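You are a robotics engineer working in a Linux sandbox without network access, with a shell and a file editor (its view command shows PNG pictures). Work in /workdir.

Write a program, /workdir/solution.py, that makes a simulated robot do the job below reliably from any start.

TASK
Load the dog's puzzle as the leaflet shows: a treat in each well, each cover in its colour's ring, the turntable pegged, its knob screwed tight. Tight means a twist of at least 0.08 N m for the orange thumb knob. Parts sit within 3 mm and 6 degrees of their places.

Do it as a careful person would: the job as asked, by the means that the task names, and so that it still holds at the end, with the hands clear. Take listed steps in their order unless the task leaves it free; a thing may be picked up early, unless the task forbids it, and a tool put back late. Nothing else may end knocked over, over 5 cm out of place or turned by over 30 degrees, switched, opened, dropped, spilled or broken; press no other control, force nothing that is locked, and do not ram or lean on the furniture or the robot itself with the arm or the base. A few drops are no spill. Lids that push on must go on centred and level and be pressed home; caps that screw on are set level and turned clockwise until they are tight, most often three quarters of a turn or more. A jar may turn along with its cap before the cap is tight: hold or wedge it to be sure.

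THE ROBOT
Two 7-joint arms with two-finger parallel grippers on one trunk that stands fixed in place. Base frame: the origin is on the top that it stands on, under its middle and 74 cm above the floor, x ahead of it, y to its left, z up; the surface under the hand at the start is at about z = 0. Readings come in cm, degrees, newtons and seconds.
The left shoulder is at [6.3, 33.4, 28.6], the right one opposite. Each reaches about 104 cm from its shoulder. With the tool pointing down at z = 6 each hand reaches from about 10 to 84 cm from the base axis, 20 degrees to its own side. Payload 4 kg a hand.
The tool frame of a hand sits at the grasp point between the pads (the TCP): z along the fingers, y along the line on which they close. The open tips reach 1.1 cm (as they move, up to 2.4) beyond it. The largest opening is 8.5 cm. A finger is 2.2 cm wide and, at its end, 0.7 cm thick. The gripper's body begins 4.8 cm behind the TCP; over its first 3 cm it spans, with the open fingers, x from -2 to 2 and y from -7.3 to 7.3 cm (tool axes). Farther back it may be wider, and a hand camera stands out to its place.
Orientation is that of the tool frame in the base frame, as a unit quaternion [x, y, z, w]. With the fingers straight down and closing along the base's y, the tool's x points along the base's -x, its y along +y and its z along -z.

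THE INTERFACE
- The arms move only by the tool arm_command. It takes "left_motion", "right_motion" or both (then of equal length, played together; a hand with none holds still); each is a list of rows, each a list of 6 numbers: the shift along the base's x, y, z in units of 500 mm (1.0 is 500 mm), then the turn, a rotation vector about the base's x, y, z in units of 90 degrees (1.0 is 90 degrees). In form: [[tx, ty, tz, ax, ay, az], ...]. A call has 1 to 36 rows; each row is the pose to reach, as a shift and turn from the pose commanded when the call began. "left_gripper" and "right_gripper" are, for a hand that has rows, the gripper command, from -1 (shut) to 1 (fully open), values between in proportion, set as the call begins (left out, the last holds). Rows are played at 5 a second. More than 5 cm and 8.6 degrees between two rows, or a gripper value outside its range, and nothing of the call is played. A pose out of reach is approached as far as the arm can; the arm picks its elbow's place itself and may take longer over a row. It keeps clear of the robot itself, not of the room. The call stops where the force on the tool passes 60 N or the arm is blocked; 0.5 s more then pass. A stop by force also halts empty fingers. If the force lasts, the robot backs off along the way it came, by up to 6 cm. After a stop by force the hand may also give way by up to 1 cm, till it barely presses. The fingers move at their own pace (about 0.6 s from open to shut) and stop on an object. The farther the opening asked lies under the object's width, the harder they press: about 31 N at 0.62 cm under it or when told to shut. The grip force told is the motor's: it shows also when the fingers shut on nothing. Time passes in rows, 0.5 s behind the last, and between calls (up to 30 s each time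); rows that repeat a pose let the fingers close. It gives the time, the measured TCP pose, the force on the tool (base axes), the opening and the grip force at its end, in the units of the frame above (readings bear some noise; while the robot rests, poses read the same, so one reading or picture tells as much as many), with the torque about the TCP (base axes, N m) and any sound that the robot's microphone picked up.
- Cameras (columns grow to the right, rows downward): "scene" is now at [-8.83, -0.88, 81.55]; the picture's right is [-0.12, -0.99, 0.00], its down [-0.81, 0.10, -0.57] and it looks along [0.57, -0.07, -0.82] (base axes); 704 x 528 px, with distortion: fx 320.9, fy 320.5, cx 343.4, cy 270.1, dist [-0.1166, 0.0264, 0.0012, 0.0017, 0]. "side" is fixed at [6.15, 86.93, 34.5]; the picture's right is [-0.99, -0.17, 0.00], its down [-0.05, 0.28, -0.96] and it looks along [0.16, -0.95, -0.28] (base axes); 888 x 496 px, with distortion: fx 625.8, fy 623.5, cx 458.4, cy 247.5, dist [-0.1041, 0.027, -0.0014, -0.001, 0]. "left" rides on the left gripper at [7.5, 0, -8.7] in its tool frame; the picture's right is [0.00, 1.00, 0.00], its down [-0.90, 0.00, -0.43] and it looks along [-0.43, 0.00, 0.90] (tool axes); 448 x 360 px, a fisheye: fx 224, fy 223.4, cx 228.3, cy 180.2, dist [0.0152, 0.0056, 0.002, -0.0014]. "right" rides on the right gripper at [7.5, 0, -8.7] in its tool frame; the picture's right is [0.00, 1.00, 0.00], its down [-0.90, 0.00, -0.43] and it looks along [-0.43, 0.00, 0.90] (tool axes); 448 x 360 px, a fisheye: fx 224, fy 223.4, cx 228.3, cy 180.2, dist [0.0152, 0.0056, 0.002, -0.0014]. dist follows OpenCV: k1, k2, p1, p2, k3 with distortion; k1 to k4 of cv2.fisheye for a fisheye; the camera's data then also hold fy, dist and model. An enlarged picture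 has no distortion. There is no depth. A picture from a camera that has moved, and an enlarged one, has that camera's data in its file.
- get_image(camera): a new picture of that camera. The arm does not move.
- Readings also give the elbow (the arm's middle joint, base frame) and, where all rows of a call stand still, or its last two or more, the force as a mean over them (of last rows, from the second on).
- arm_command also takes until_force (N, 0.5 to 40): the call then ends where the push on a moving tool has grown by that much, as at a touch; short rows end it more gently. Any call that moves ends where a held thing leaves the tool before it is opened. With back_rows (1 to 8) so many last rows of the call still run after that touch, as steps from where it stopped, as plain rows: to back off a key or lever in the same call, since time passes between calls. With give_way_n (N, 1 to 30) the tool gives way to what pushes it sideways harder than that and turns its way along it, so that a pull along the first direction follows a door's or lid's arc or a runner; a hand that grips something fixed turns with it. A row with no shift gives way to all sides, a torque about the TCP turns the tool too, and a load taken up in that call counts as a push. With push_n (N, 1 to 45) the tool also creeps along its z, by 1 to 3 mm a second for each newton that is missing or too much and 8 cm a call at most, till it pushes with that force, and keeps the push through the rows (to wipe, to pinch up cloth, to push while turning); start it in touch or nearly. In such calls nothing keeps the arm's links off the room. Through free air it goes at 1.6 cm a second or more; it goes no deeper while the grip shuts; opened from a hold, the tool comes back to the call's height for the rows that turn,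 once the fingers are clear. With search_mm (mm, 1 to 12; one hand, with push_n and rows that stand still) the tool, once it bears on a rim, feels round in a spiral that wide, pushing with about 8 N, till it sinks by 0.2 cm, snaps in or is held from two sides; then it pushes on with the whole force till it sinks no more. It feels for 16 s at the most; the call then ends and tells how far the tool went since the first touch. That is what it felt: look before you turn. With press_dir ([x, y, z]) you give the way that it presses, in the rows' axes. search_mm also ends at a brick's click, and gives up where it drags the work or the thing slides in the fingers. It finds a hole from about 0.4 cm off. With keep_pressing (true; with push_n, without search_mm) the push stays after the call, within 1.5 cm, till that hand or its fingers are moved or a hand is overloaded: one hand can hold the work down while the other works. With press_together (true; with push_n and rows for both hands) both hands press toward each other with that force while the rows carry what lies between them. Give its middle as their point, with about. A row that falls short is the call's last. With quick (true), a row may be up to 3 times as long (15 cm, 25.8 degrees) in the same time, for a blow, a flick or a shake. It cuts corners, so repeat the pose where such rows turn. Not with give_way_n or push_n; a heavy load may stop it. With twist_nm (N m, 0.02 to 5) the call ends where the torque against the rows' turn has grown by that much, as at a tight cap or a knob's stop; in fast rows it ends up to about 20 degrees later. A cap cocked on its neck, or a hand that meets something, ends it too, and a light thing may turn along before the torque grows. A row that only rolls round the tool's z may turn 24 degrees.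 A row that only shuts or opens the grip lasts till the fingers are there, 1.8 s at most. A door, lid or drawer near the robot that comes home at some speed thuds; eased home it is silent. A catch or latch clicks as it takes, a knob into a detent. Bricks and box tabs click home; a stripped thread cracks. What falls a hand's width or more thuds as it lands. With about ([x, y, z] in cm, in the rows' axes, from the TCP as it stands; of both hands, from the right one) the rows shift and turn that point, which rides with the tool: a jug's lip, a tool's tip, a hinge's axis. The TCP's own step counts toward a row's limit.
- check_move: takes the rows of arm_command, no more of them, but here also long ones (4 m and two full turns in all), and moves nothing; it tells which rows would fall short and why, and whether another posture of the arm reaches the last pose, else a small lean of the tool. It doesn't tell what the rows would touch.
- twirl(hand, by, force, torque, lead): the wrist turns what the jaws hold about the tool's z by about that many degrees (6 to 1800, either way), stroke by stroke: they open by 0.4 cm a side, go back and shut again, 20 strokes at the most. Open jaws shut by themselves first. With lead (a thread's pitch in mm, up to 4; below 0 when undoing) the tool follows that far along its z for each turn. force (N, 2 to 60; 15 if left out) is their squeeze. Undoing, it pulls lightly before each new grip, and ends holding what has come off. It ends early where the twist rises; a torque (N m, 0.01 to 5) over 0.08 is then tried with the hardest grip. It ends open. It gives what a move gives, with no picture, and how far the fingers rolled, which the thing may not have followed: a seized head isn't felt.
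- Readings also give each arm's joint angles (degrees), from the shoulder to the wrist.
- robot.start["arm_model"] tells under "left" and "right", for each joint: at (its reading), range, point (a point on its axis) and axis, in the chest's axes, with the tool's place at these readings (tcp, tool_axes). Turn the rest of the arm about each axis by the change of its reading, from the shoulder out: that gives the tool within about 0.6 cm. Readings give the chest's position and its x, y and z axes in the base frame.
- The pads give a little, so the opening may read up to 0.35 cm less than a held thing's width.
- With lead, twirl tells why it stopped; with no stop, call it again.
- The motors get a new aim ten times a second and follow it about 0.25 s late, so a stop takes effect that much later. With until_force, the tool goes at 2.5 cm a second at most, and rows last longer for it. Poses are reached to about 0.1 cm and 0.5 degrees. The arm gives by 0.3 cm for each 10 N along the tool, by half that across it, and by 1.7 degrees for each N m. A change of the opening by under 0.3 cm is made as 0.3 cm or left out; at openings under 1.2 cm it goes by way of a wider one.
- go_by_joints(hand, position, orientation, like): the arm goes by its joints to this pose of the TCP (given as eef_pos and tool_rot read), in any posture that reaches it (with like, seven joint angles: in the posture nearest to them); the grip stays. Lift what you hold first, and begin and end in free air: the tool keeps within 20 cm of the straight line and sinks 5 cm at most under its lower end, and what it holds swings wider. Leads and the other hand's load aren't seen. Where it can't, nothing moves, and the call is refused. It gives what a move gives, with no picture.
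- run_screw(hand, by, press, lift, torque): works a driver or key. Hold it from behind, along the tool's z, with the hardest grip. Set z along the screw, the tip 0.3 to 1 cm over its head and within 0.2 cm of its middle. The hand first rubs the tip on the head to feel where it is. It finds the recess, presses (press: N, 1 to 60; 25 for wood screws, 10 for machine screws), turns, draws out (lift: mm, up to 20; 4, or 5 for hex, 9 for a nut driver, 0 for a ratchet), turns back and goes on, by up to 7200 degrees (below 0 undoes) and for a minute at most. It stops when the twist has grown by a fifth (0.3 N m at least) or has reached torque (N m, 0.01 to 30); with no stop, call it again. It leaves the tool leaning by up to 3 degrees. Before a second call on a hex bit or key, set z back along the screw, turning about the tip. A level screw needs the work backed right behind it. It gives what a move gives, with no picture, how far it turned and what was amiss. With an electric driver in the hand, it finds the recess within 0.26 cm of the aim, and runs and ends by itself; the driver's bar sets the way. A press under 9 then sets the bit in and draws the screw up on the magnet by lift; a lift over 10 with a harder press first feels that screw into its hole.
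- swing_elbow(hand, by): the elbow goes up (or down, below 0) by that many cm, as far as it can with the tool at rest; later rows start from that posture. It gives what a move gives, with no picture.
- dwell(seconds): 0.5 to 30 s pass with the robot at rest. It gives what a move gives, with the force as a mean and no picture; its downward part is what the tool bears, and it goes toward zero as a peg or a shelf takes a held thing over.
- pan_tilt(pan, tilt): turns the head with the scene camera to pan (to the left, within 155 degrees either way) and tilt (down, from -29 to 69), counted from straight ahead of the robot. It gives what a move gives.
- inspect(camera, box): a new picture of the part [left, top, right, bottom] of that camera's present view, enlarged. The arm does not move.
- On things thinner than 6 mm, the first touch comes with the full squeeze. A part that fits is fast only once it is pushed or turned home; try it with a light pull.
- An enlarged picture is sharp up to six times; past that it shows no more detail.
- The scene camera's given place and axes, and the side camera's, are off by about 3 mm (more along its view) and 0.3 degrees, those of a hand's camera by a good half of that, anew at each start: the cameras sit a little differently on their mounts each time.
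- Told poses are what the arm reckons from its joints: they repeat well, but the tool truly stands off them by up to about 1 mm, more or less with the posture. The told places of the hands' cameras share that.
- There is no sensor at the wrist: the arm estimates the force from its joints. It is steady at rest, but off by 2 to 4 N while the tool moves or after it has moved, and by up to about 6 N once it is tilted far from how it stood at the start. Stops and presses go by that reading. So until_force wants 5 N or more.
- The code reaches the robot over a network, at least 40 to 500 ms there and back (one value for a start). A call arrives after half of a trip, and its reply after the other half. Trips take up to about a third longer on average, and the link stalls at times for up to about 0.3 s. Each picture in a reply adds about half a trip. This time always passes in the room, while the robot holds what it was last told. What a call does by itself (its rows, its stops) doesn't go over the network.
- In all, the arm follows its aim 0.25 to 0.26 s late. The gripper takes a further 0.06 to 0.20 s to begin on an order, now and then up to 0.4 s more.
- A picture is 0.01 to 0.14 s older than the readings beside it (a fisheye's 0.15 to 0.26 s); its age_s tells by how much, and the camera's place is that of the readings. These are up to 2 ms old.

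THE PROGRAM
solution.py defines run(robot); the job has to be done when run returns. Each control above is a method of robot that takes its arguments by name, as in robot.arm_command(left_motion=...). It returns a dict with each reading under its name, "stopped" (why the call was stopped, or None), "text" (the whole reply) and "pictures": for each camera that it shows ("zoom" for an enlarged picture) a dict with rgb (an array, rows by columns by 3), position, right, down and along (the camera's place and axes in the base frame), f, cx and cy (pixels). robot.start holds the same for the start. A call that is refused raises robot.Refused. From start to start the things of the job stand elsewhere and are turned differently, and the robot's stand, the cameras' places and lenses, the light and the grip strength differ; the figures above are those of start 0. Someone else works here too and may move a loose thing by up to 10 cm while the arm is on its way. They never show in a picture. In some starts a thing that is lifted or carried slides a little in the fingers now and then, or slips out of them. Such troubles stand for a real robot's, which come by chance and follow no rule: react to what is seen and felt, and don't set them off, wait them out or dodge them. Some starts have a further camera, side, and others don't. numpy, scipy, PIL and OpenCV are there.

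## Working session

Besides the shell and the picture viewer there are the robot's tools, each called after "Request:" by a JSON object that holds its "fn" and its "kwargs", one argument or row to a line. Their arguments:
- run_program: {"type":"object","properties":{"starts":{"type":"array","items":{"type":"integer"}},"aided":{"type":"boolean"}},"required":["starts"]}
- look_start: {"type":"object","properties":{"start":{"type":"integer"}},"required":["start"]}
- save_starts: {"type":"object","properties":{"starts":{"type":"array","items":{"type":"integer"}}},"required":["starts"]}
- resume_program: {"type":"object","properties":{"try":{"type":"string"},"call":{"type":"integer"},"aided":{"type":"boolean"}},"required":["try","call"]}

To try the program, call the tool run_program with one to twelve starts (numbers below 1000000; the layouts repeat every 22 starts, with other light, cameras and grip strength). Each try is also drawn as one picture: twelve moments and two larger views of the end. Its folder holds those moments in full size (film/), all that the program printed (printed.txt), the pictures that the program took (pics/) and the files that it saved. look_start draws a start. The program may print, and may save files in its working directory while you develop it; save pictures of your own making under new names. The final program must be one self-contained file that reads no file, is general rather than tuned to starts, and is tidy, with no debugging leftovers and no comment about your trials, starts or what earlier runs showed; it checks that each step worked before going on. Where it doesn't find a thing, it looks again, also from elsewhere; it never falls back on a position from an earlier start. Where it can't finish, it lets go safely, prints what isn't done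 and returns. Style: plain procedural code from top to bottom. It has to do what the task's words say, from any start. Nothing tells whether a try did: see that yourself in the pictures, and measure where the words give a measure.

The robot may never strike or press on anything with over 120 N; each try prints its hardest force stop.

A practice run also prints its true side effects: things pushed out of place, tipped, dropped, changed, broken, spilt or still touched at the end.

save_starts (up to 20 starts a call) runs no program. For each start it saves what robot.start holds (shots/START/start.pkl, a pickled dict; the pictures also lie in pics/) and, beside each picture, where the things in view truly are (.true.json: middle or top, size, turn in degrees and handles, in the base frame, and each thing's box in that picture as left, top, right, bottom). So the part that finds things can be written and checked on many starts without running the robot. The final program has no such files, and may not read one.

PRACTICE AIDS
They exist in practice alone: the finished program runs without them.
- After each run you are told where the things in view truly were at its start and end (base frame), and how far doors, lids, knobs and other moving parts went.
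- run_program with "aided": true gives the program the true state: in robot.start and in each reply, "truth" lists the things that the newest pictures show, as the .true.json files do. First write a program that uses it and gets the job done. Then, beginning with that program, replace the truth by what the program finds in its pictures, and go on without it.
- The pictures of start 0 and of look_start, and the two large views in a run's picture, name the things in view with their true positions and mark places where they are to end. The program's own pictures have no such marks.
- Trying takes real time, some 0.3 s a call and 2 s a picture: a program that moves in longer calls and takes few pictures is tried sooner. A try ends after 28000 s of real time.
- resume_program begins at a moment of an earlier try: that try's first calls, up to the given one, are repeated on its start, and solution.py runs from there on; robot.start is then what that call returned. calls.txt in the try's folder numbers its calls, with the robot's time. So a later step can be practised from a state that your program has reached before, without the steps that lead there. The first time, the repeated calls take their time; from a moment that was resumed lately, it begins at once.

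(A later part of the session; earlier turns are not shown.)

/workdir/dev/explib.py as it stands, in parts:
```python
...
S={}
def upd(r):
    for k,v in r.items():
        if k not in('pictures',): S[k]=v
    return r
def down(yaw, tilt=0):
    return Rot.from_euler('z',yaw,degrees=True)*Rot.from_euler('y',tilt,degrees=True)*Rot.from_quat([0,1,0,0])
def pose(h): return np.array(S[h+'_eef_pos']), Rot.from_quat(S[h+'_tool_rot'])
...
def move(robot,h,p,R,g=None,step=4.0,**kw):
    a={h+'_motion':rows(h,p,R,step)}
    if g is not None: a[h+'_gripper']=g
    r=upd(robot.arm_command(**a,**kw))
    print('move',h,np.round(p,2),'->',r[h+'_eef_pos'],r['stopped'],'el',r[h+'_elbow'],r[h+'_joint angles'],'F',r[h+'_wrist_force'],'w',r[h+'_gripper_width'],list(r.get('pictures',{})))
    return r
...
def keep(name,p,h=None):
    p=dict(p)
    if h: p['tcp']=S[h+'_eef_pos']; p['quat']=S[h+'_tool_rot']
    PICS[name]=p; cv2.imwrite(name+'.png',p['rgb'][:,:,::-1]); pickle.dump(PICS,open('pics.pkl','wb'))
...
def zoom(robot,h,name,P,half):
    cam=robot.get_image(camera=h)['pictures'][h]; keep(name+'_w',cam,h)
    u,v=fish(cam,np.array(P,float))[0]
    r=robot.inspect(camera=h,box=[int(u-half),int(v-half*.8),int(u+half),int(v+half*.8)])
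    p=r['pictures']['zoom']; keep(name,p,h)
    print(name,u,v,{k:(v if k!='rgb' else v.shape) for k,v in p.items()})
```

```bash
cd /workdir/runs/004_start19; cut -c1-260 printed.txt | head -42; cat calls.txt | head -12; python3 -c "
import cv2,numpy as np,glob
f=lambda n: cv2.resize(cv2.imread(n+'.png'),(448,448))
L=['b0','b1','b1p','b2','b2p','b3','b4','turntable','knob','cover','stand','peg']
cv2.imwrite('/tmp/a.png',np.vstack([np.hstack([f(n) for n in L[i:i+4]]) for i in (0,4,8)]))
"
```

```text
move left [27.7 11.4 22. ] -> [27.64, 11.39, 22.0] None el [12.8, 33.09, 70.09] [5.2, 9.8, -45.0, 116.6, 8.5, 56.7, 125.5] F [-1.0, -2.8, 1.8] w 8.53 []
time: 2.1
left_eef_pos: [27.64, 11.39, 22.0]
left_tool_rot: [-0.001, 1.0, 0.001, 0.001]
left_wrist_force: [-1.0, -2.8, 1.8]
left_wrist_torque: [0.56, -0.2, 0.07]
left_gripper_width: 8.53
left_gripper_force: 0.1
left_joint angles: [5.2, 9.8, -45.0, 116.6, 8.5, 56.7, 125.5]
left_elbow: [12.8, 33.09, 70.09]
right_eef_pos: [48.6, -24.41, 27.96]
right_tool_rot: [0.0, 1.0, 0.0, 0.001]
right_wrist_force: [0.4, 0.2, -0.9]
right_wrist_torque: [-0.06, -0.01, 0.12]
right_gripper_width: 8.53
right_gripper_force: 0.2
right_joint angles: [-29.4, 33.4, -67.6, 87.5, 31.1, 80.0, 139.7]
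right_elbow: [25.28, -44.93, 64.0]
left joints allow a turn about the tool's z of: [120.0, -310.0]
chest position: [-0.0, -0.01, 28.58]
chest axes: [[1.0, 0.0, 0.0], [0.0, 1.0, 0.0], [0.0, 0.0, 1.0]]
head pan, tilt: [6.5, 68.8]
['stopped', 'text', 'time', 'left_eef_pos', 'left_tool_rot', 'left_wrist_force', 'left_wrist_torque', 'left_gripper_width', 'left_gripper_force', 'left_joint angles', 'left_elbow', 'right_eef_pos', 'right_tool_rot', 'right_wrist_force', 'right_wrist_torque', '
b0 228.9943215524761 155.53379337946058 {'position': array([20.16, 11.32, 30.74]), 'right': array([-0.0024,  1.    , -0.0021]), 'down': array([0.9026, 0.003 , 0.4305]), 'along': array([ 0.4305, -0.001 , -0.9026]), 'f': 301.6, 'cx': 224.5, 'cy': 272.9, 'age_s':
move left [22.85  9.94 13.  ] -> [22.89, 9.93, 13.04] None el [18.71, 29.19, 68.52] [19.5, 18.9, -41.5, 129.0, 19.9, 38.2, 105.0] F [-0.3, -2.4, 1.4] w 8.53 []
b1 230.2071298352446 166.82012057641458 {'position': array([15.38,  9.92, 21.8 ]), 'right': array([ 0.0055,  1.    , -0.0054]), 'down': array([ 0.9039, -0.0026,  0.4277]), 'along': array([ 0.4277, -0.0073, -0.9039]), 'f': 389.8, 'cx': 219.7, 'cy': 255.6, 'age_
b1p 230.19565386905688 171.1483405900844 {'position': array([15.38,  9.92, 21.8 ]), 'right': array([ 0.0055,  1.    , -0.0054]), 'down': array([ 0.9039, -0.0026,  0.4278]), 'along': array([ 0.4277, -0.0073, -0.9039]), 'f': 1227.3, 'cx': 214.0, 'cy': 275.9, 'ag
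move left [22.85  9.94 13.  ] -> [22.91, 9.93, 13.0] None el [28.99, 33.7, 63.8] [0.7, 34.0, -73.5, 128.7, 44.4, 49.7, 166.5] F [-1.8, -1.7, 2.2] w 8.53 []
b2 228.33503075551207 165.23679234431904 {'position': array([22.82, 17.38, 21.68]), 'right': array([ 1.0e+00,  6.5e-03, -9.0e-04]), 'down': array([ 0.0063, -0.9008,  0.4343]), 'along': array([ 0.002 , -0.4343, -0.9008]), 'f': 389.3, 'cx': 224.5, 'cy': 257.8, '
b2p 228.2661894295496 169.66718340613733 {'position': array([22.82, 17.38, 21.68]), 'right': array([ 1.0e+00,  6.6e-03, -9.0e-04]), 'down': array([ 0.0064, -0.9008,  0.4344]), 'along': array([ 0.0021, -0.4344, -0.9008]), 'f': 1225.4, 'cx': 225.5, 'cy': 287.4, 
move left [37.53 13.06 13.  ] -> [37.49, 13.11, 13.0] None el [40.2, 43.71, 50.7] [-15.5, 59.2, -88.2, 113.8, 61.9, 76.6, 175.3] F [-2.4, -1.9, 1.2] w 8.53 []
b3 228.5977519341709 166.14879155508945 {'position': array([37.38, 20.47, 21.75]), 'right': array([1.    , 0.0049, 0.0053]), 'down': array([ 0.0021, -0.9041,  0.4275]), 'along': array([ 0.0069, -0.4275, -0.9041]), 'f': 389.8, 'cx': 224.6, 'cy': 255.6, 'age_s':
move left [37.53 13.06 13.  ] -> [37.52, 13.02, 12.93] None el [33.91, 40.01, 59.28] [-12.3, 43.8, -70.1, 113.7, 49.0, 59.9, 98.9] F [-1.6, 0.0, 0.3] w 8.53 []
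b4 229.35746324898636 167.17638230621387 {'position': array([30.01, 12.96, 21.67]), 'right': array([0.0068, 1.    , 0.0031]), 'down': array([ 0.9029, -0.0074,  0.43  ]), 'along': array([ 4.300e-01, -1.000e-04, -9.029e-01]), 'f': 390.4, 'cx': 222.0, 'cy': 253.4
move left [37.52 13.02 16.  ] -> [37.51, 13.07, 16.06] None el [32.2, 40.8, 60.6] [-14.6, 41.3, -73.7, 111.3, 45.1, 63.7, 102.1] F [-0.6, -2.6, 1.0] w 8.53 []
move left [23.3 34.5 16. ] -> [23.26, 34.47, 15.91] None el [3.0, 43.69, 69.2] [-98.8, 16.1, -104.4, 142.0, 22.3, 44.1, 67.5] F [-0.6, -1.7, 0.4] w 8.53 []
move left [23.3 34.5 10. ] -> [23.5, 34.49, 13.16] None el [7.8, 47.2, 68.2] [-78.1, 20.7, -88.0, 145.0, 33.6, 39.4, 53.0] F [-2.1, -0.1, 2.3] w 8.53 []
turntable 229.57594259855702 159.06622117477522 {'position': array([23.46, 26.9 , 21.86]), 'right': array([-1.0e+00,  4.0e-04,  1.6e-03]), 'down': array([0.0011, 0.9029, 0.4297]), 'along': array([-0.0013,  0.4297, -0.9029]), 'f': 385.4, 'cx': 222.0, 'cy': 270.
move left [23.5  34.49 16.  ] -> [23.46, 34.48, 15.99] None el [4.29, 48.18, 67.79] [-91.4, 22.0, -103.6, 141.6, 29.4, 47.7, 56.1] F [0.1, -1.9, 1.8] w 8.53 []
move left [48.5 40.  16. ] -> [48.57, 39.94, 15.94] None el [26.09, 61.29, 52.3] [-52.8, 56.5, -83.9, 100.7, 57.6, 79.0, 136.8] F [-1.9, -2.0, 2.5] w 8.53 []
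move left [48.5 40.  10. ] -> [48.45, 40.09, 10.03] None el [27.91, 62.31, 49.4] [-51.6, 61.3, -79.2, 105.1, 64.1, 73.5, 133.2] F [-0.6, -2.4, 1.4] w 8.53 []
knob 228.12969769316103 170.31313528634317 {'position': array([40.88, 39.99, 18.77]), 'right': array([5.0e-04, 1.0e+00, 1.8e-03]), 'down': array([ 0.9013, -0.0012,  0.4332]), 'along': array([ 0.4332,  0.0015, -0.9013]), 'f': 1294.0, 'cx': 225.6, 'cy': 287.7, '
1 2.1 s arm_command
2 2.3 s get_image
3 2.7 s inspect
4 4.2 s arm_command
5 4.4 s get_image
6 4.7 s inspect
7 5.1 s get_image
8 5.4 s inspect
9 8.7 s arm_command
10 8.9 s get_image
11 9.5 s inspect
12 9.8 s get_image
```

View /tmp/a.png

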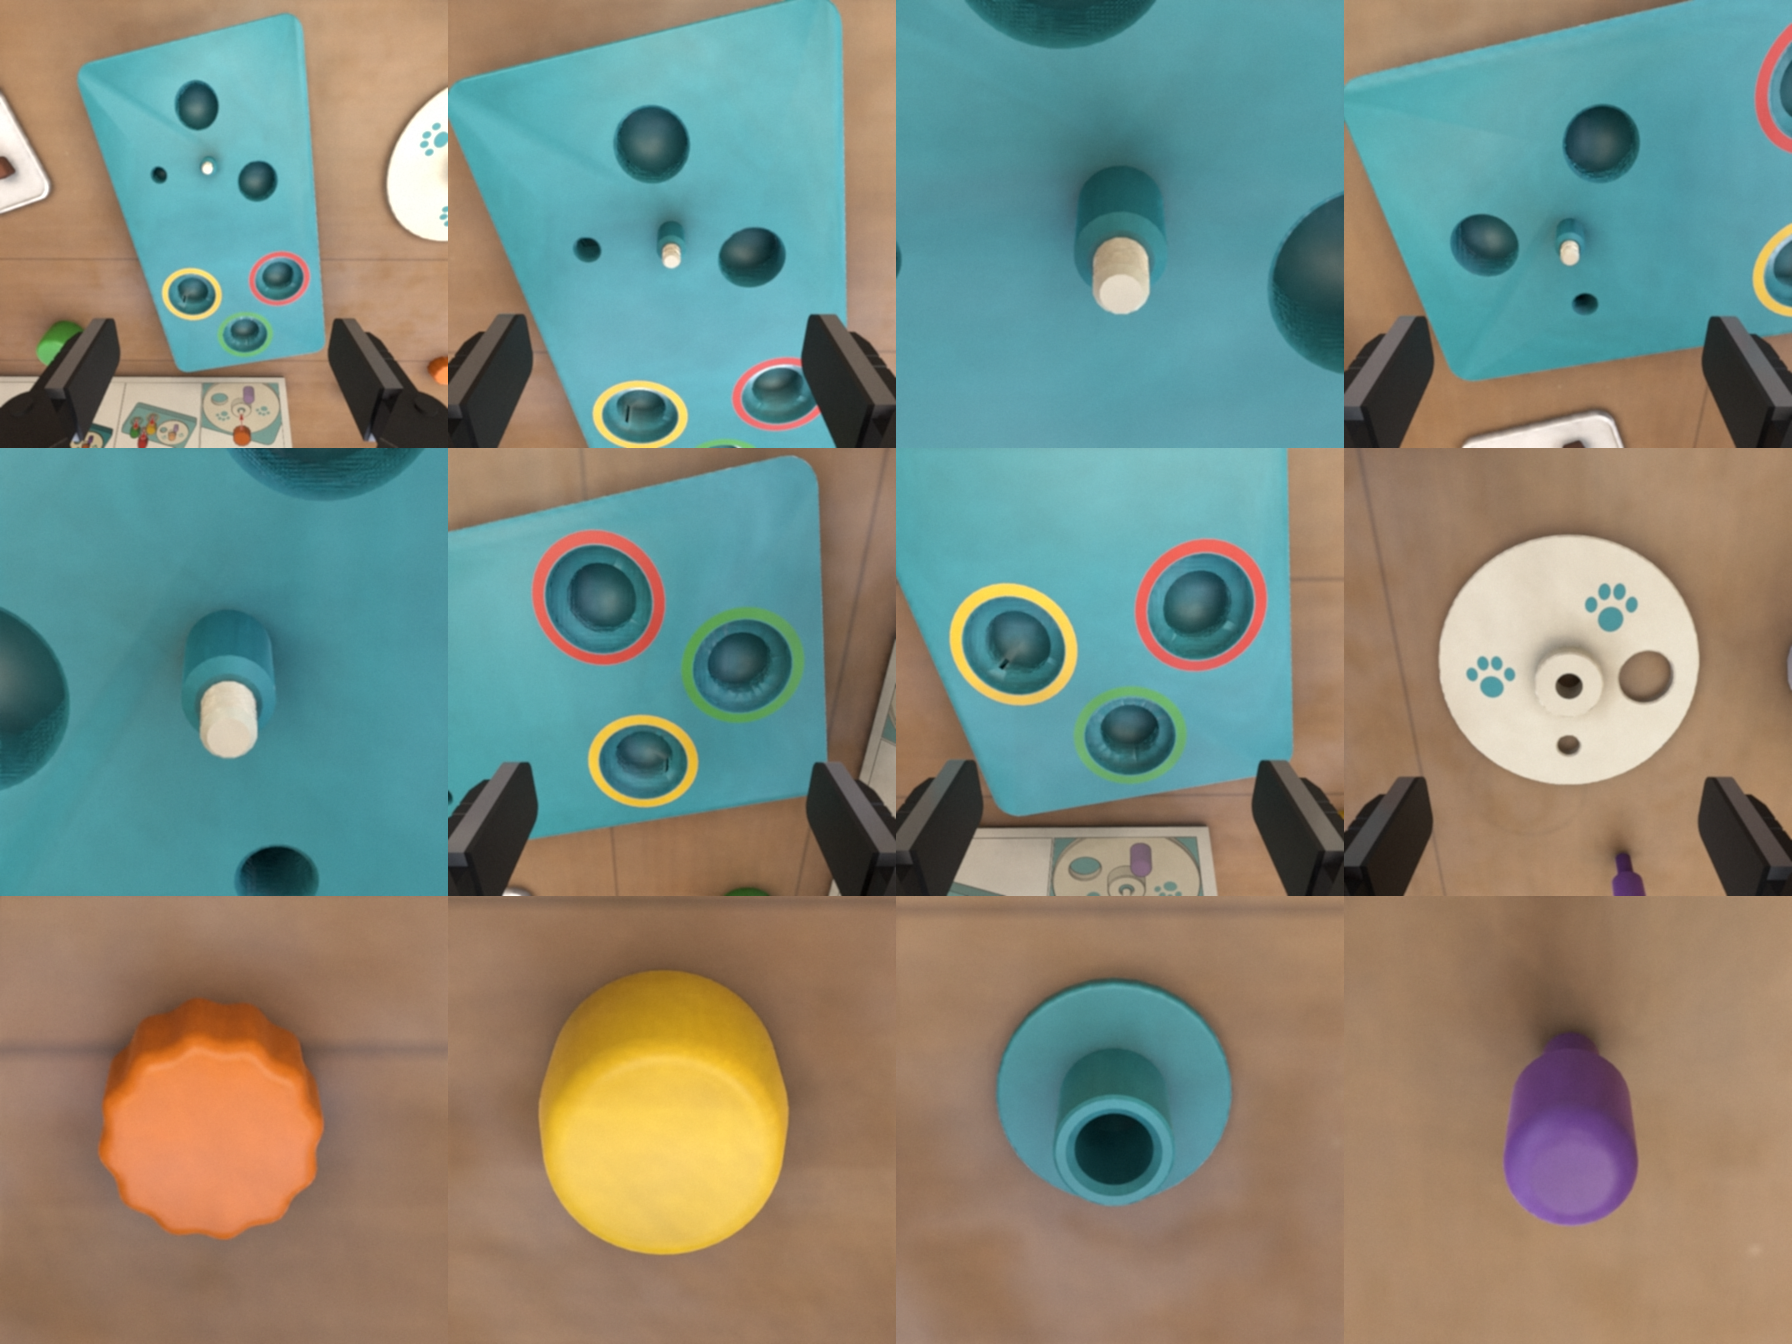

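```bash
cd /workdir; cat > dev/geo.py <<'E'
import numpy as np, cv2, pickle
from scipy.spatial.transform import Rotation as Rot
from scipy.optimize import least_squares
from scipy.ndimage import map_coordinates, gaussian_filter
def proj(cam,P):
    d=P-cam['position']; x,y,z=d@cam['right'],d@cam['down'],d@cam['along']
    m=cam.get('model'); fy=cam.get('fy',cam['f'])
    if m=='fisheye':
        r=np.hypot(x,y)+1e-9; t=np.arctan2(r,z); k=cam['dist']; td=t*(1+k[0]*t**2+k[1]*t**4+k[2]*t**6+k[3]*t**8); a,b=td*x/r,td*y/r
    else:
        a,b=x/z,y/z
        if m=='radial':
            k1,k2,p1,p2,k3=cam['dist']; s=a*a+b*b; g=1+k1*s+k2*s*s+k3*s**3
            a,b=a*g+2*p1*a*b+p2*(s+2*a*a), b*g+p1*(s+2*b*b)+2*p2*a*b
    return np.stack([cam['cx']+cam['f']*a,cam['cy']+fy*b],-1)
def rect(cam,c,yaw,z,hw,hh,s):
    u,v=np.meshgrid(np.arange(-hw,hw,1/s),-np.arange(-hh,hh,1/s))
    a=np.radians(yaw); P=np.stack([c[0]+u*np.cos(a)-v*np.sin(a),c[1]+u*np.sin(a)+v*np.cos(a),u*0+z],-1)
    q=proj(cam,P).astype(np.float32)
    return cv2.remap(cam['rgb'],q[...,0],q[...,1],cv2.INTER_LINEAR)
E
cat > /tmp/t.py <<'E'
import sys; sys.path.insert(0,'/workdir/dev')
from geo import *
P=pickle.load(open('/workdir/runs/004_start19/pics.pkl','rb'))
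out=[]
for n in ['b0','b1','b2','b3']:
    im=rect(P[n],[29.7,11.4],12,3.4,18,10,22).copy()
    for x in range(-15,16,5): cv2.line(im,(int((x+18)*22),0),(int((x+18)*22),440),(255,255,255),1)
    for y in range(-5,6,5): cv2.line(im,(0,int((10-y)*22)),(792,int((10-y)*22)),(255,255,255),1)
    out.append(im)
cv2.imwrite('/tmp/a.png',np.vstack([np.hstack(out[:2]),np.hstack(out[2:])])[:,:,::-1])
E
python3 /tmp/t.py
```

```text
(no output)
```

View /tmp/a.png

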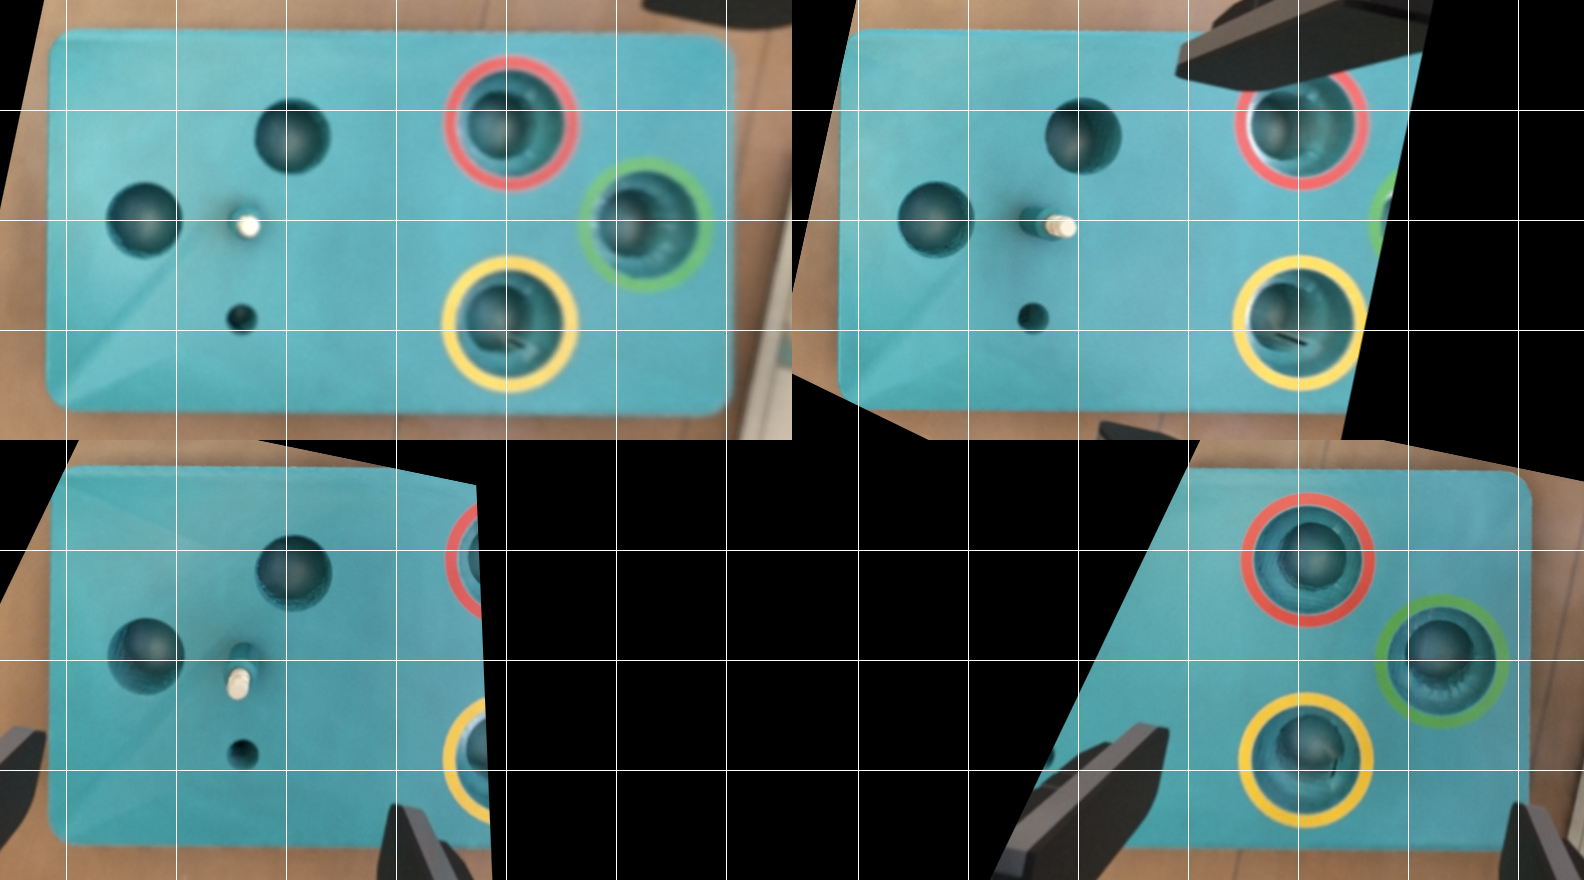

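```bash
cd /workdir; python3 - <<'E'
import json,glob,pickle,collections,numpy as np
sz=collections.defaultdict(set)
for i in range(22):
    T={}
    for f in glob.glob(f'shots/{i}/pics/*.true.json'):
        for t in json.load(open(f))['things']:
            sz[t['name']].add((tuple(t['size']),tuple(t['foot_top_z']),t['tilt'])); T[t['name']]=t
    s=pickle.load(open(f'shots/{i}/start.pkl','rb'))
    print(i,T.get('peg stand',{}).get('centre'),'Rel',s['right_elbow'],s['right_joint angles'],'L',s['left_joint angles'], s['pictures']['side']['position'])
for k,v in sz.items(): print(k,v)
E
cat dev/explib.py > solution.py; cat >> solution.py <<'E'
def rad(cam,P):
    d=np.array(P)-cam['position']; a,b=d@cam['right']/(d@cam['along']),d@cam['down']/(d@cam['along']); k=cam['dist']; s=a*a+b*b; g=1+k[0]*s+k[1]*s*s
    return cam['cx']+cam['f']*a*g,cam['cy']+cam['fy']*b*g
def show(r,h):
    print({k:v for k,v in r.items() if k not in ('text','truth') and not k.startswith(('chest','head','right' if h=='left' else 'left'))}); print('   TEXT:',[l for l in r['text'].split('\n') if not l.startswith(('left_','right_','chest','head'))])
def run(robot):
    upd(robot.start)
    T={t['name']:t for t in robot.start['truth']}
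    b=np.array(T['puzzle board']['centre']); a=np.radians(T['puzzle board']['yaw']); ex=np.array([np.cos(a),np.sin(a),0])
    sc=robot.start['pictures']['side']
    for n,c,hw in [(n.split()[-1],T[n]['centre'],hw) for n,hw in [('puzzle turntable',110),('orange thumb knob',74),('yellow puzzle cover',74),('peg stand',74),('locking peg',74)]]+[('post',b-7*ex+[0,0,1],74),('pole',[0,0,10],130)]:
        u,v=rad(sc,c)
        try: keep('s_'+n,robot.inspect(camera='side',box=[int(u-hw),int(v-hw*.56),int(u+hw),int(v+hw*.56)])['pictures']['zoom'])
        except Exception as e: print(n,e)
    h='left'
    p0,R0=pose(h)
    r=robot.check_move(left_motion=[list((np.array([23.3,34.5,20])-p0)/50)+[0,0,0],list((np.array([23.3,34.5,2])-p0)/50)+[0,0,0]]); show(r,h)
    r=robot.check_move(left_motion=[list((np.array([30,10,20])-p0)/50)+[0,0,0],list((np.array([8,0,2])-p0)/50)+[0,0,0]]); show(r,h)
    r=robot.check_move(left_motion=[list((np.array([30,10,20])-p0)/50)+[0,0,0]]); show(r,h)
    r=upd(robot.swing_elbow(hand='left',by=30)); show(r,h)
    r=upd(robot.swing_elbow(hand='right',by=30)); show(r,'right')
    c=b-7*ex
    r=upd(robot.go_by_joints(hand=h,position=[c[0],c[1],13],orientation=list(down(-60).as_quat()),like=[50,15,0,125,0,40,90])); show(r,h)
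    k=0
    for c,yaws in [(b-7*ex,[-60,-150,-240]),(b+7*ex,[-200,-110,-20])]:
        for y in yaws:
            move(robot,h,[c[0],c[1],13],down(y))
            r=upd(robot.swing_elbow(hand='left',by=30)); print('  swing',r['time'],r['left_eef_pos'],r['left_joint angles'],r['left_elbow'])
            robot.dwell(seconds=0.5)
            zoom(robot,h,'b%d'%k,c,85); 
            if k<3: zoom(robot,h,'p%d'%k,c+[0,0,1.5],38)
            k+=1
    move(robot,h,[30,5,25],down(-20))
    move(robot,h,[28,5,25],down(0,30))
    zoom(robot,h,'pole',[0,0,10],150)
E
```

```text
0 None Rel [15.09, -30.01, 69.6] [23.0, 12.4, 51.3, 94.7, -9.9, 77.6, -150.2] L [36.3, 49.9, -15.9, 33.2, 12.2, 97.8, 135.0] [ 6.15 86.93 34.5 ]
1 [37.0, 57.5, 1.5] Rel [16.51, -21.11, 67.5] [50.6, 22.2, 4.1, 69.4, -1.5, 88.6, 133.2] L [-20.7, 29.4, 24.4, 78.4, -12.1, 74.8, -134.6] [ 15.54  16.09 116.6 ]
2 [37.0, 57.5, 1.5] Rel [23.2, -27.1, 66.51] [20.8, 25.9, -20.6, 80.0, 9.1, 75.6, 138.3] L [-51.9, 33.7, -89.7, 89.3, 33.8, 90.2, 142.4] [  8.3   17.63 110.64]
3 [37.0, 37.5, 1.5] Rel [22.0, -19.19, 65.01] [43.6, 29.2, 74.3, 88.3, -28.3, 83.8, -148.0] L [10.7, 24.9, -29.2, 88.3, 12.6, 70.1, 138.1] [65.04 83.6  49.02]
4 None Rel [13.81, -42.6, 68.79] [-46.0, 17.9, -77.9, 97.0, 17.8, 79.6, 145.3] L [13.4, 22.8, -25.7, 83.3, 10.0, 76.1, 140.4] [  2.1    8.68 110.47]
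5 [37.0, 47.5, 1.5] Rel [21.51, -33.99, 67.67] [-1.2, 22.1, -37.8, 94.2, 14.3, 68.7, 140.2] L [-3.8, 12.1, -31.1, 87.6, 6.3, 81.9, 152.4] [-14.51 -30.04  91.18]
6 [37.0, 27.5, 1.5] Rel [19.29, -28.1, 68.2] [23.8, 18.9, 57.4, 100.2, -16.9, 70.2, -142.1] L [47.3, 23.0, 1.6, 88.3, -0.7, 68.7, 134.5] [ 35.14  -0.63 118.31]
7 [37.0, 47.5, 1.5] Rel [17.29, -38.7, 68.71] [-23.0, 18.2, -59.5, 88.3, 15.8, 82.4, 142.7] L [0.4, 19.0, -32.5, 94.4, 10.8, 69.7, 144.7] [ 0.72 94.2  35.56]
8 [37.0, 42.5, 1.5] Rel [23.01, -49.39, 63.4] [-41.3, 35.0, -82.4, 87.5, 34.7, 87.7, 139.0] L [-7.4, 16.7, -38.2, 95.3, 10.8, 71.7, 146.8] [  8.11 -12.94 104.31]
9 None Rel [21.5, -34.72, 67.7] [-3.6, 21.2, 41.6, 77.4, -14.0, 86.3, -136.0] L [34.5, 53.4, -12.1, 30.5, 9.7, 96.6, 139.3] [  3.25  -8.63 115.8 ]
10 None Rel [16.8, -20.68, 67.37] [53.1, 21.9, 93.1, 100.8, -22.2, 81.1, -136.2] L [37.6, 48.7, -8.6, 33.0, 6.5, 98.5, 137.7] [62.99 53.83 78.1 ]
11 [37.0, 57.5, 1.5] Rel [16.99, -25.08, 68.41] [37.8, 18.9, -7.7, 88.4, 2.6, 72.9, 134.2] L [-31.6, 17.6, -48.5, 89.1, 13.6, 79.4, 162.1] [ -5.26   7.7  109.82]
12 None Rel [26.61, -25.39, 64.5] [22.6, 30.6, 58.4, 82.0, -26.0, 81.6, -144.0] L [23.9, 37.8, -17.5, 50.3, 10.7, 93.2, 142.7] [47.52 78.97 72.96]
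13 None Rel [25.01, -40.32, 65.39] [-19.4, 28.6, 22.3, 81.2, -11.0, 72.4, -137.4] L [35.5, 42.7, -1.6, 43.5, 1.1, 93.8, 143.3] [-41.84  46.62  38.15]
14 None Rel [20.39, -34.99, 68.1] [-5.3, 19.7, 33.6, 95.6, -11.6, 68.2, -138.3] L [38.9, 45.2, 3.6, 37.2, -2.6, 97.6, 143.2] [36.58 54.09 76.09]
15 None Rel [17.07, -28.41, 68.9] [26.3, 15.8, 58.8, 86.6, -13.5, 85.1, -147.3] L [23.0, 38.1, -17.7, 58.3, 10.8, 85.0, 141.9] [  3.08  -2.98 113.14]
16 [37.0, 47.5, 1.5] Rel [23.5, -30.41, 66.79] [10.6, 25.2, -30.0, 87.5, 13.0, 70.8, 137.6] L [-32.4, 28.6, -64.2, 88.6, 26.0, 79.1, 146.0] [-13.42 -40.8   83.92]
17 [37.0, 47.5, 1.5] Rel [24.51, -47.0, 63.72] [-34.7, 34.2, -77.1, 83.5, 33.2, 88.1, 138.9] L [-5.1, 19.9, -42.3, 88.5, 13.6, 76.8, 141.5] [-76.76 101.87 124.6 ]
18 [37.0, 52.5, 1.5] Rel [13.91, -30.41, 69.8] [22.4, 11.7, -19.3, 88.6, 3.8, 80.4, 138.1] L [121.7, -43.1, 75.5, 96.4, 41.7, 95.0, 133.3] [ -2.89   1.65 109.84]
19 [37.0, 47.5, 1.5] Rel [25.28, -44.93, 64.0] [-29.4, 33.4, -67.6, 87.5, 31.1, 79.9, 139.7] L [-12.2, 24.2, -35.4, 90.0, 14.5, 70.5, 154.2] [ -6.26  -5.66 105.3 ]
20 [37.0, 47.5, 1.5] Rel [21.31, -33.6, 67.78] [0.2, 21.9, -37.8, 90.1, 13.8, 72.7, 139.9] L [-4.2, 20.6, -39.7, 94.0, 13.8, 70.4, 141.7] [20.16 94.36 40.8 ]
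21 None Rel [11.69, -34.49, 70.31] [-8.6, 7.6, 29.1, 90.1, -3.7, 83.3, -142.0] L [42.3, 49.4, 4.2, 35.9, -3.2, 94.8, 140.1] [  0.15 -13.35 109.24]
puzzle board {((31.6, 17.6, 6.4), (0.0, 6.5), 0)}
dog treat {((1.7, 1.7, 1.7), (0.4, 2.1), 0)}
red puzzle cover {((4.7, 4.7, 3.7), (0.0, 3.7), 0)}
yellow puzzle cover {((4.7, 4.7, 3.7), (0.0, 3.7), 0)}
green puzzle cover {((4.7, 4.7, 3.7), (0.0, 3.7), 0)}
puzzle turntable {((14.9, 14.9, 2.0), (0.0, 2.1), 0)}
locking peg {((2.2, 2.2, 5.2), (0.0, 5.2), 0)}
orange thumb knob {((3.2, 3.2, 1.8), (0.0, 1.8), 0)}
leaflet {((42.0, 19.3, 26.5), (0.0, 26.5), 0)}
treat tray {((17.0, 12.5, 0.8), (0.0, 0.8), 0)}
peg stand {((4.8, 4.8, 3.0), (0.0, 3.0), 0)}
```

Request:
{"fn": "run_program", "kwargs": {
  "starts": [19],
  "aided": true
}}

```text
start 19: the program crashed; ended at 30 s after 39 calls; force stops 0; side effects: none; picture: runs/005_start19/film.png
truly, at the start (base frame, cm): puzzle board middle [29.7, 11.4, 3.2], turned 12.0 degrees; dog treat middle [23.6, -9.5, 1.3], turned -64.0 degrees; dog treat middle [25.4, -14.4, 1.3], turned -84.0 degrees; dog treat middle [26.7, -19.5, 1.3], turned -52.0 degrees; dog treat middle [19.4, -13.5, 1.3], turned -77.0 degrees; dog treat middle [20.9, -18.7, 1.3], turned -58.0 degrees; red puzzle cover middle [39.3, -33.7, 1.9], turned 84.0 degrees; yellow puzzle cover middle [51.4, 29.5, 1.9], turned -39.0 degrees; green puzzle cover middle [43.7, -8.1, 1.9], turned 162.0 degrees; puzzle turntable middle [23.3, 34.5, 1.0], turned 180.0 degrees; locking peg middle [19.2, 49.1, 2.6], turned -178.0 degrees; orange thumb knob middle [48.5, 40.0, 0.9], turned 38.0 degrees; leaflet middle [59.7, -1.5, 13.3], turned -90.0 degrees; peg stand middle [37.0, 47.5, 1.5], turned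 -90.0 degrees; treat tray middle [22.7, -15.3, 0.4], turned -72.0 degrees
truly, at the end (base frame, cm): puzzle board middle [29.7, 11.4, 3.2], turned 12.0 degrees; dog treat middle [23.6, -9.5, 1.3], turned -64.0 degrees; dog treat middle [25.4, -14.4, 1.3], turned -84.0 degrees; dog treat middle [26.7, -19.5, 1.3], turned -52.0 degrees; dog treat middle [19.4, -13.5, 1.3], turned -77.0 degrees; dog treat middle [20.9, -18.7, 1.3], turned -58.0 degrees; red puzzle cover middle [39.3, -33.7, 1.9], turned 84.0 degrees; yellow puzzle cover middle [51.4, 29.5, 1.9], turned -39.0 degrees; green puzzle cover middle [43.7, -8.1, 1.9], turned 162.0 degrees; puzzle turntable middle [23.3, 34.5, 1.0], turned 180.0 degrees; locking peg middle [19.2, 49.1, 2.6], turned -178.0 degrees; orange thumb knob middle [48.5, 40.0, 0.9], turned 38.0 degrees; treat tray middle [22.7, -15.3, 0.4], turned -72.0 degrees; leaflet middle [59.7, -1.5, 13.3], turned -90.0 degrees; peg stand middle [37.0, 47.5, 1.5], turned -90.0 degrees
 129.2, 65.3, 117.3, 175.4] [47.0, 23.31, 29.1]
b1 229.082737749461 165.69004707616492 {'position': array([28.92, 14.12, 21.71]), 'right': array([ 5.598e-01, -8.286e-01, -3.000e-04]), 'down': array([-0.7484, -0.5057,  0.4292]), 'along': array([-0.3557, -0.24  , -0.9032]), 'f': 536.9, 'cx': 221.8, 'cy': 266.0, 'age_s': 0.184, 'rgb': (448, 448, 3)}
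p1 229.11433604558923 172.3486737444077 {'position': array([28.92, 14.12, 21.72]), 'right': array([ 5.598e-01, -8.286e-01, -2.000e-04]), 'down': array([-0.7484, -0.5056,  0.4291]), 'along': array([-0.3557, -0.24  , -0.9033]), 'f': 1296.2, 'cx': 219.4, 'cy': 275.9, 'age_s': 0.194, 'rgb': (448, 448, 3)}
move left [22.85  9.94 13.  ] -> [22.63, 10.05, 12.99] None el [47.0, 23.2, 29.1] [15.5, 90.1, -126.1, 129.3, 65.2, 117.2, 175.6] F [-0.5, -2.0, 1.1] w 8.53 []
  swing 23.9 [22.63, 10.05, 12.99] [15.5, 90.1, -126.1, 129.3, 65.2, 117.2, 175.6] [47.0, 23.2, 29.1]
b2 229.7673657529543 164.96123163473268 {'position': array([28.85, 14.08, 21.71]), 'right': array([ 5.525e-01, -8.336e-01, -1.000e-04]), 'down': array([-0.7529, -0.4991,  0.4292]), 'along': array([-0.3577, -0.237 , -0.9032]), 'f': 536.2, 'cx': 221.8, 'cy': 268.8, 'age_s': 0.193, 'rgb': (448, 448, 3)}
p2 229.87478861026932 171.59875573083042 {'position': array([28.86, 14.08, 21.71]), 'right': array([ 5.525e-01, -8.336e-01, -1.000e-04]), 'down': array([-0.7529, -0.4991,  0.4291]), 'along': array([-0.3577, -0.237 , -0.9032]), 'f': 1296.2, 'cx': 219.4, 'cy': 278.8, 'age_s': 0.191, 'rgb': (448, 448, 3)}
move left [36.55 12.86 13.  ] -> [22.63, 10.05, 12.99] None el [47.0, 23.2, 29.1] [15.5, 90.1, -126.1, 129.3, 65.2, 117.2, 175.6] F [-0.5, -1.9, 1.2] w 8.53 []
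  swing 28.5 [22.63, 10.05, 12.99] [15.5, 90.1, -126.1, 129.3, 65.2, 117.2, 175.6] [47.0, 23.2, 29.1]
Traceback (most recent call last):
  File "solution.py", line 65, in run
    zoom(robot,h,'b%d'%k,c,85);
    ~~~~^^^^^^^^^^^^^^^^^^^^^^
  File "solution.py", line 33, in zoom
    r=robot.inspect(camera=h,box=[int(u-half),int(v-half*.8),int(u+half),int(v+half*.8)])
Refused: -51 is not a number from 0 to 360
```

```bash
cd /workdir/runs/005_start19; grep -v "^[bp][0-9]" printed.txt | cut -c1-900 | head -18; python3 -c "
import cv2,numpy as np,glob
f=lambda n: cv2.resize(cv2.imread('s_'+n+'.png'),(666,372))
L=['turntable','knob','cover','stand','peg','post']
try: cv2.imwrite('/tmp/a.png',np.vstack([np.hstack([f(n) for n in L[i:i+3]]) for i in (0,3)]))
except Exception as e: print(e)
"
```

```text
{'stopped': None, 'left hand would fall short': 'row 2 (row 2: joint 4 at its end (1 is at the shoulder); short by 11.2 cm and 0.0 degrees; no clear posture reaches the last pose from here; it does with the tool turned by [-11.0, 11.0, 0.0] degrees about the base axes)', 'pictures': {}}
   TEXT: ['left hand would fall short: row 2 (row 2: joint 4 at its end (1 is at the shoulder); short by 11.2 cm and 0.0 degrees; no clear posture reaches the last pose from here; it does with the tool turned by [-11.0, 11.0, 0.0] degrees about the base axes)']
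{'stopped': None, 'left hand would fall short': "row 2 (row 2: the arm would meet the robot's body; short by 3.4 cm and 0.0 degrees; no clear posture reaches the last pose from here; it does with the tool turned by [0.0, 15.0, 0.0] degrees about the base axes)", 'pictures': {}}
   TEXT: ["left hand would fall short: row 2 (row 2: the arm would meet the robot's body; short by 3.4 cm and 0.0 degrees; no clear posture reaches the last pose from here; it does with the tool turned by [0.0, 15.0, 0.0] degrees about the base axes)"]
{'stopped': None, 'every row is in reach': '', 'pictures': {}}
   TEXT: ['every row is in reach']
{'stopped': None, 'time': 4.7, 'left_eef_pos': [48.83, 23.66, 25.8], 'left_tool_rot': [-0.001, 1.0, -0.001, 0.0], 'left_wrist_force': [0.7, -3.4, 1.5], 'left_wrist_torque': [0.47, 0.0, 0.06], 'left_gripper_width': 8.53, 'left_gripper_force': 0.0, 'left_joint angles': [-5.0, 22.2, -24.4, 90.2, 9.5, 69.6, 158.9], 'left_elbow': [21.6, 34.99, 67.6], 'left hand out of reach, approached as far as the arm can': 'row 1', 'pictures': {}}
   TEXT: ['time: 4.7', 'left hand out of reach, approached as far as the arm can: row 1']
{'stopped': None, 'time': 6.8, 'right_eef_pos': [48.61, -24.4, 27.99], 'right_tool_rot': [0.0, 1.0, 0.0, 0.001], 'right_wrist_force': [1.3, 0.4, -0.9], 'right_wrist_torque': [-0.33, 0.19, 0.0], 'right_gripper_width': 8.53, 'right_gripper_force': 0.1, 'right_joint angles': [-13.2, 22.4, -35.4, 88.1, 13.3, 73.6, 156.2], 'right_elbow': [21.2, -37.2, 67.59], 'right hand out of reach, approached as far as the arm can': 'row 1', 'pictures': {}}
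   TEXT: ['time: 6.8', 'right hand out of reach, approached as far as the arm can: row 1']
{'stopped': None, 'time': 9.4, 'left_eef_pos': [22.83, 9.98, 12.98], 'left_tool_rot': [0.499, 0.867, 0.001, 0.0], 'left_wrist_force': [-1.2, -2.3, 2.4], 'left_wrist_torque': [0.38, -0.2, 0.03], 'left_gripper_width': 8.53, 'left_gripper_force': 0.1, 'left_joint angles': [11.2, 22.9, -54.1, 129.0, 29.0, 40.9, 154.0], 'left_elbow': [21.8, 30.7, 67.51], 'pictures': {}}
   TEXT: ['time: 9.4']
move left [22.85  9.94 13.  ] -> [22.87, 9.83, 13.0] None el [21.9, 30.61, 67.51] [11.2, 23.2, -54.1, 128.7, 29.1, 41.1, 154.3] F [-1.3, -0.6, 0.7] w 8.53 []
  swing 12.2 [22.87, 9.86, 13.01] [29.9, 16.5, -28.7, 129.3, 13.2, 36.9, 171.9] [16.41, 27.71, 69.0]
move left [22.85  9.94 13.  ] -> [22.77, 10.02, 12.98] None el [47.0, 23.39, 28.91] [15.2, 90.2, -126.2, 129.2, 65.4, 117.3, 175.5] F [0.3, -0.8, 0.2] w 8.53 []
  swing 19.2 [22.74, 10.04, 13.0] [15.4, 90.1, -126.1, 129.2, 65.3, 117.3, 175.4] [47.0, 23.31, 29.1]
move left [22.85  9.94 13.  ] -> [22.63, 10.05, 12.99] None el [47.0, 23.2, 29.1] [15.5, 90.1, -126.1, 129.3, 65.2, 117.2, 175.6] F [-0.5, -2.0, 1.1] w 8.53 []
  swing 23.9 [22.63, 10.05, 12.99] [15.5, 90.1, -126.1, 129.3, 65.2, 117.2, 175.6] [47.0, 23.2, 29.1]
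```

View /tmp/a.png

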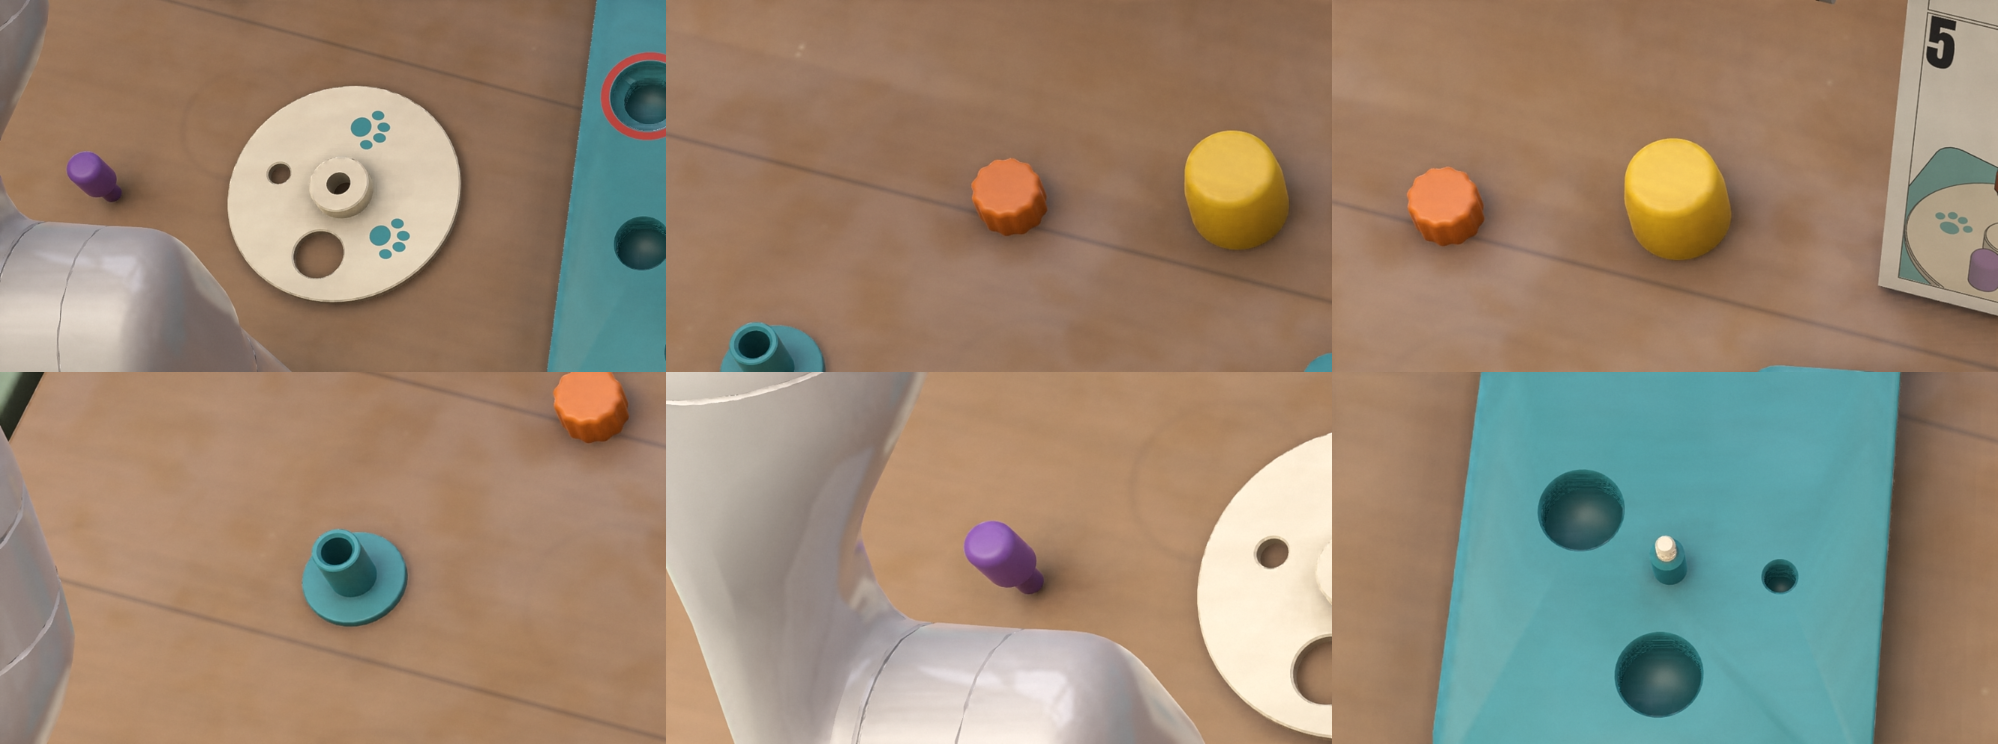

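```bash
cd /workdir; cat >> dev/explib.py <<'E'
def rad(cam,P):
    d=np.array(P)-cam['position']; a,b=d@cam['right']/(d@cam['along']),d@cam['down']/(d@cam['along']); k=cam['dist']; s=a*a+b*b; g=1+k[0]*s+k[1]*s*s
    return cam['cx']+cam['f']*a*g,cam['cy']+cam['fy']*b*g
def posture(h,p,R):
    s=1 if h=='left' else -1
    a,b=42.1,31.45
    d=np.array(p)-30.95*R.as_matrix()[:,2]-[6,33*s,28.58]
    n=np.linalg.norm(d); az=np.arctan2(d[1],d[0])
    q4=np.arccos(np.clip((n*n-a*a-b*b)/(2*a*b),-1,1)); q2=np.arccos(d[2]/n)-np.arctan2(b*np.sin(q4),a+b*np.cos(q4))
    al,be,ga=(Rot.from_euler('ZY',[az,q2+q4]).inv()*R).as_euler('ZYZ',degrees=True)
    return [float(x) for x in [-s*np.degrees(az),np.degrees(q2),0,np.degrees(q4),s*al,be,(s*ga+360)%360-180]]
def goj(robot,h,p,R):
    q=posture(h,p,R); t=S['time']
    try: r=upd(robot.go_by_joints(hand=h,position=[float(x) for x in p],orientation=list(R.as_quat()),like=q))
    except Exception as e: print('goj refused',e); return
    print('goj',h,np.round(p,2),'->',r[h+'_eef_pos'],r['stopped'],'dt',round(r['time']-t,1),'like',np.round(q).tolist(),r[h+'_joint angles'],'ang',round((pose(h)[1]*R.inv()).magnitude()*57.3,2))
E
sed -i "s/    print(name,u,v,{k:.*$//" dev/explib.py
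cat dev/explib.py > solution.py; cat >> solution.py <<'E'
def run(robot):
    upd(robot.start)
    T={t['name']:t for t in robot.start['truth']}
    b=np.array(T['puzzle board']['centre']); a=np.radians(T['puzzle board']['yaw']); ex=np.array([np.cos(a),np.sin(a),0])
    sc=robot.start['pictures']['side']
    def side(n,c,hw):
        u,v=rad(sc,c)
        try: keep('s_'+n,robot.inspect(camera='side',box=[int(u-hw),int(v-hw*.56),int(u+hw),int(v+hw*.56)])['pictures']['zoom'])
        except Exception as e: print(n,e)
    for n,c,hw in [(n.split()[-1],T[n]['centre'],hw) for n,hw in [('puzzle turntable',74),('orange thumb knob',74),('yellow puzzle cover',74),('locking peg',74)]]+[('post',b-7*ex+[0,0,1],74),('pole',[0,0,10],130),('leaf',[62,-13,13],220),('stand',[37,22.5,1.5],74)]:
        side(n,c,hw)
    goj(robot,'right',[36,-40,45],down(120))
    h='left'
    goj(robot,h,[40,10,30],down(10))
    k=0
    for c,yaws in [(b-7*ex,[0,90,180,270]),(b+7*ex,[260,170,80,-10])]:
        for y in yaws:
            goj(robot,h,[c[0],c[1],14],down(y))
            robot.dwell(seconds=0.5)
            zoom(robot,h,'b%d'%k,c,85); 
            if k<4: zoom(robot,h,'p%d'%k,c+[0,0,1.5],38)
            k+=1
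    c=np.array(T['puzzle turntable']['centre'])
    for k,y in enumerate([0,90,180,270]):
        goj(robot,h,[c[0]+2,c[1]-2,13],down(y)); robot.dwell(seconds=0.5)
        zoom(robot,h,'t%d'%k,c,90)
    goj(robot,h,[35,15,10],down(90))
    for g in [1,0.3,-0.2,-0.6,-1]:
        r=move(robot,h,*pose(h),g=g); robot.dwell(seconds=0.5)
        side('grip%d'%round(r['left_gripper_width']*10),[35,15,15],200)
        keep('f%d'%round(r['left_gripper_width']*10),robot.get_image(camera=h)['pictures'][h],h)
    goj(robot,h,[35,15,10],down(180))
    side('gripb',[35,15,15],200)
    move(robot,h,[35,15,3.5],down(180))
    r=move(robot,h,[35,15,1.5],down(180),step=0.2,until_force=5); print(r['text'][-300:])
    move(robot,h,[35,15,16],down(180))
    goj(robot,h,[28,0,18],down(0,25))
    zoom(robot,h,'pole',[5,0,8],100)
E
```

```text
(no output)
```

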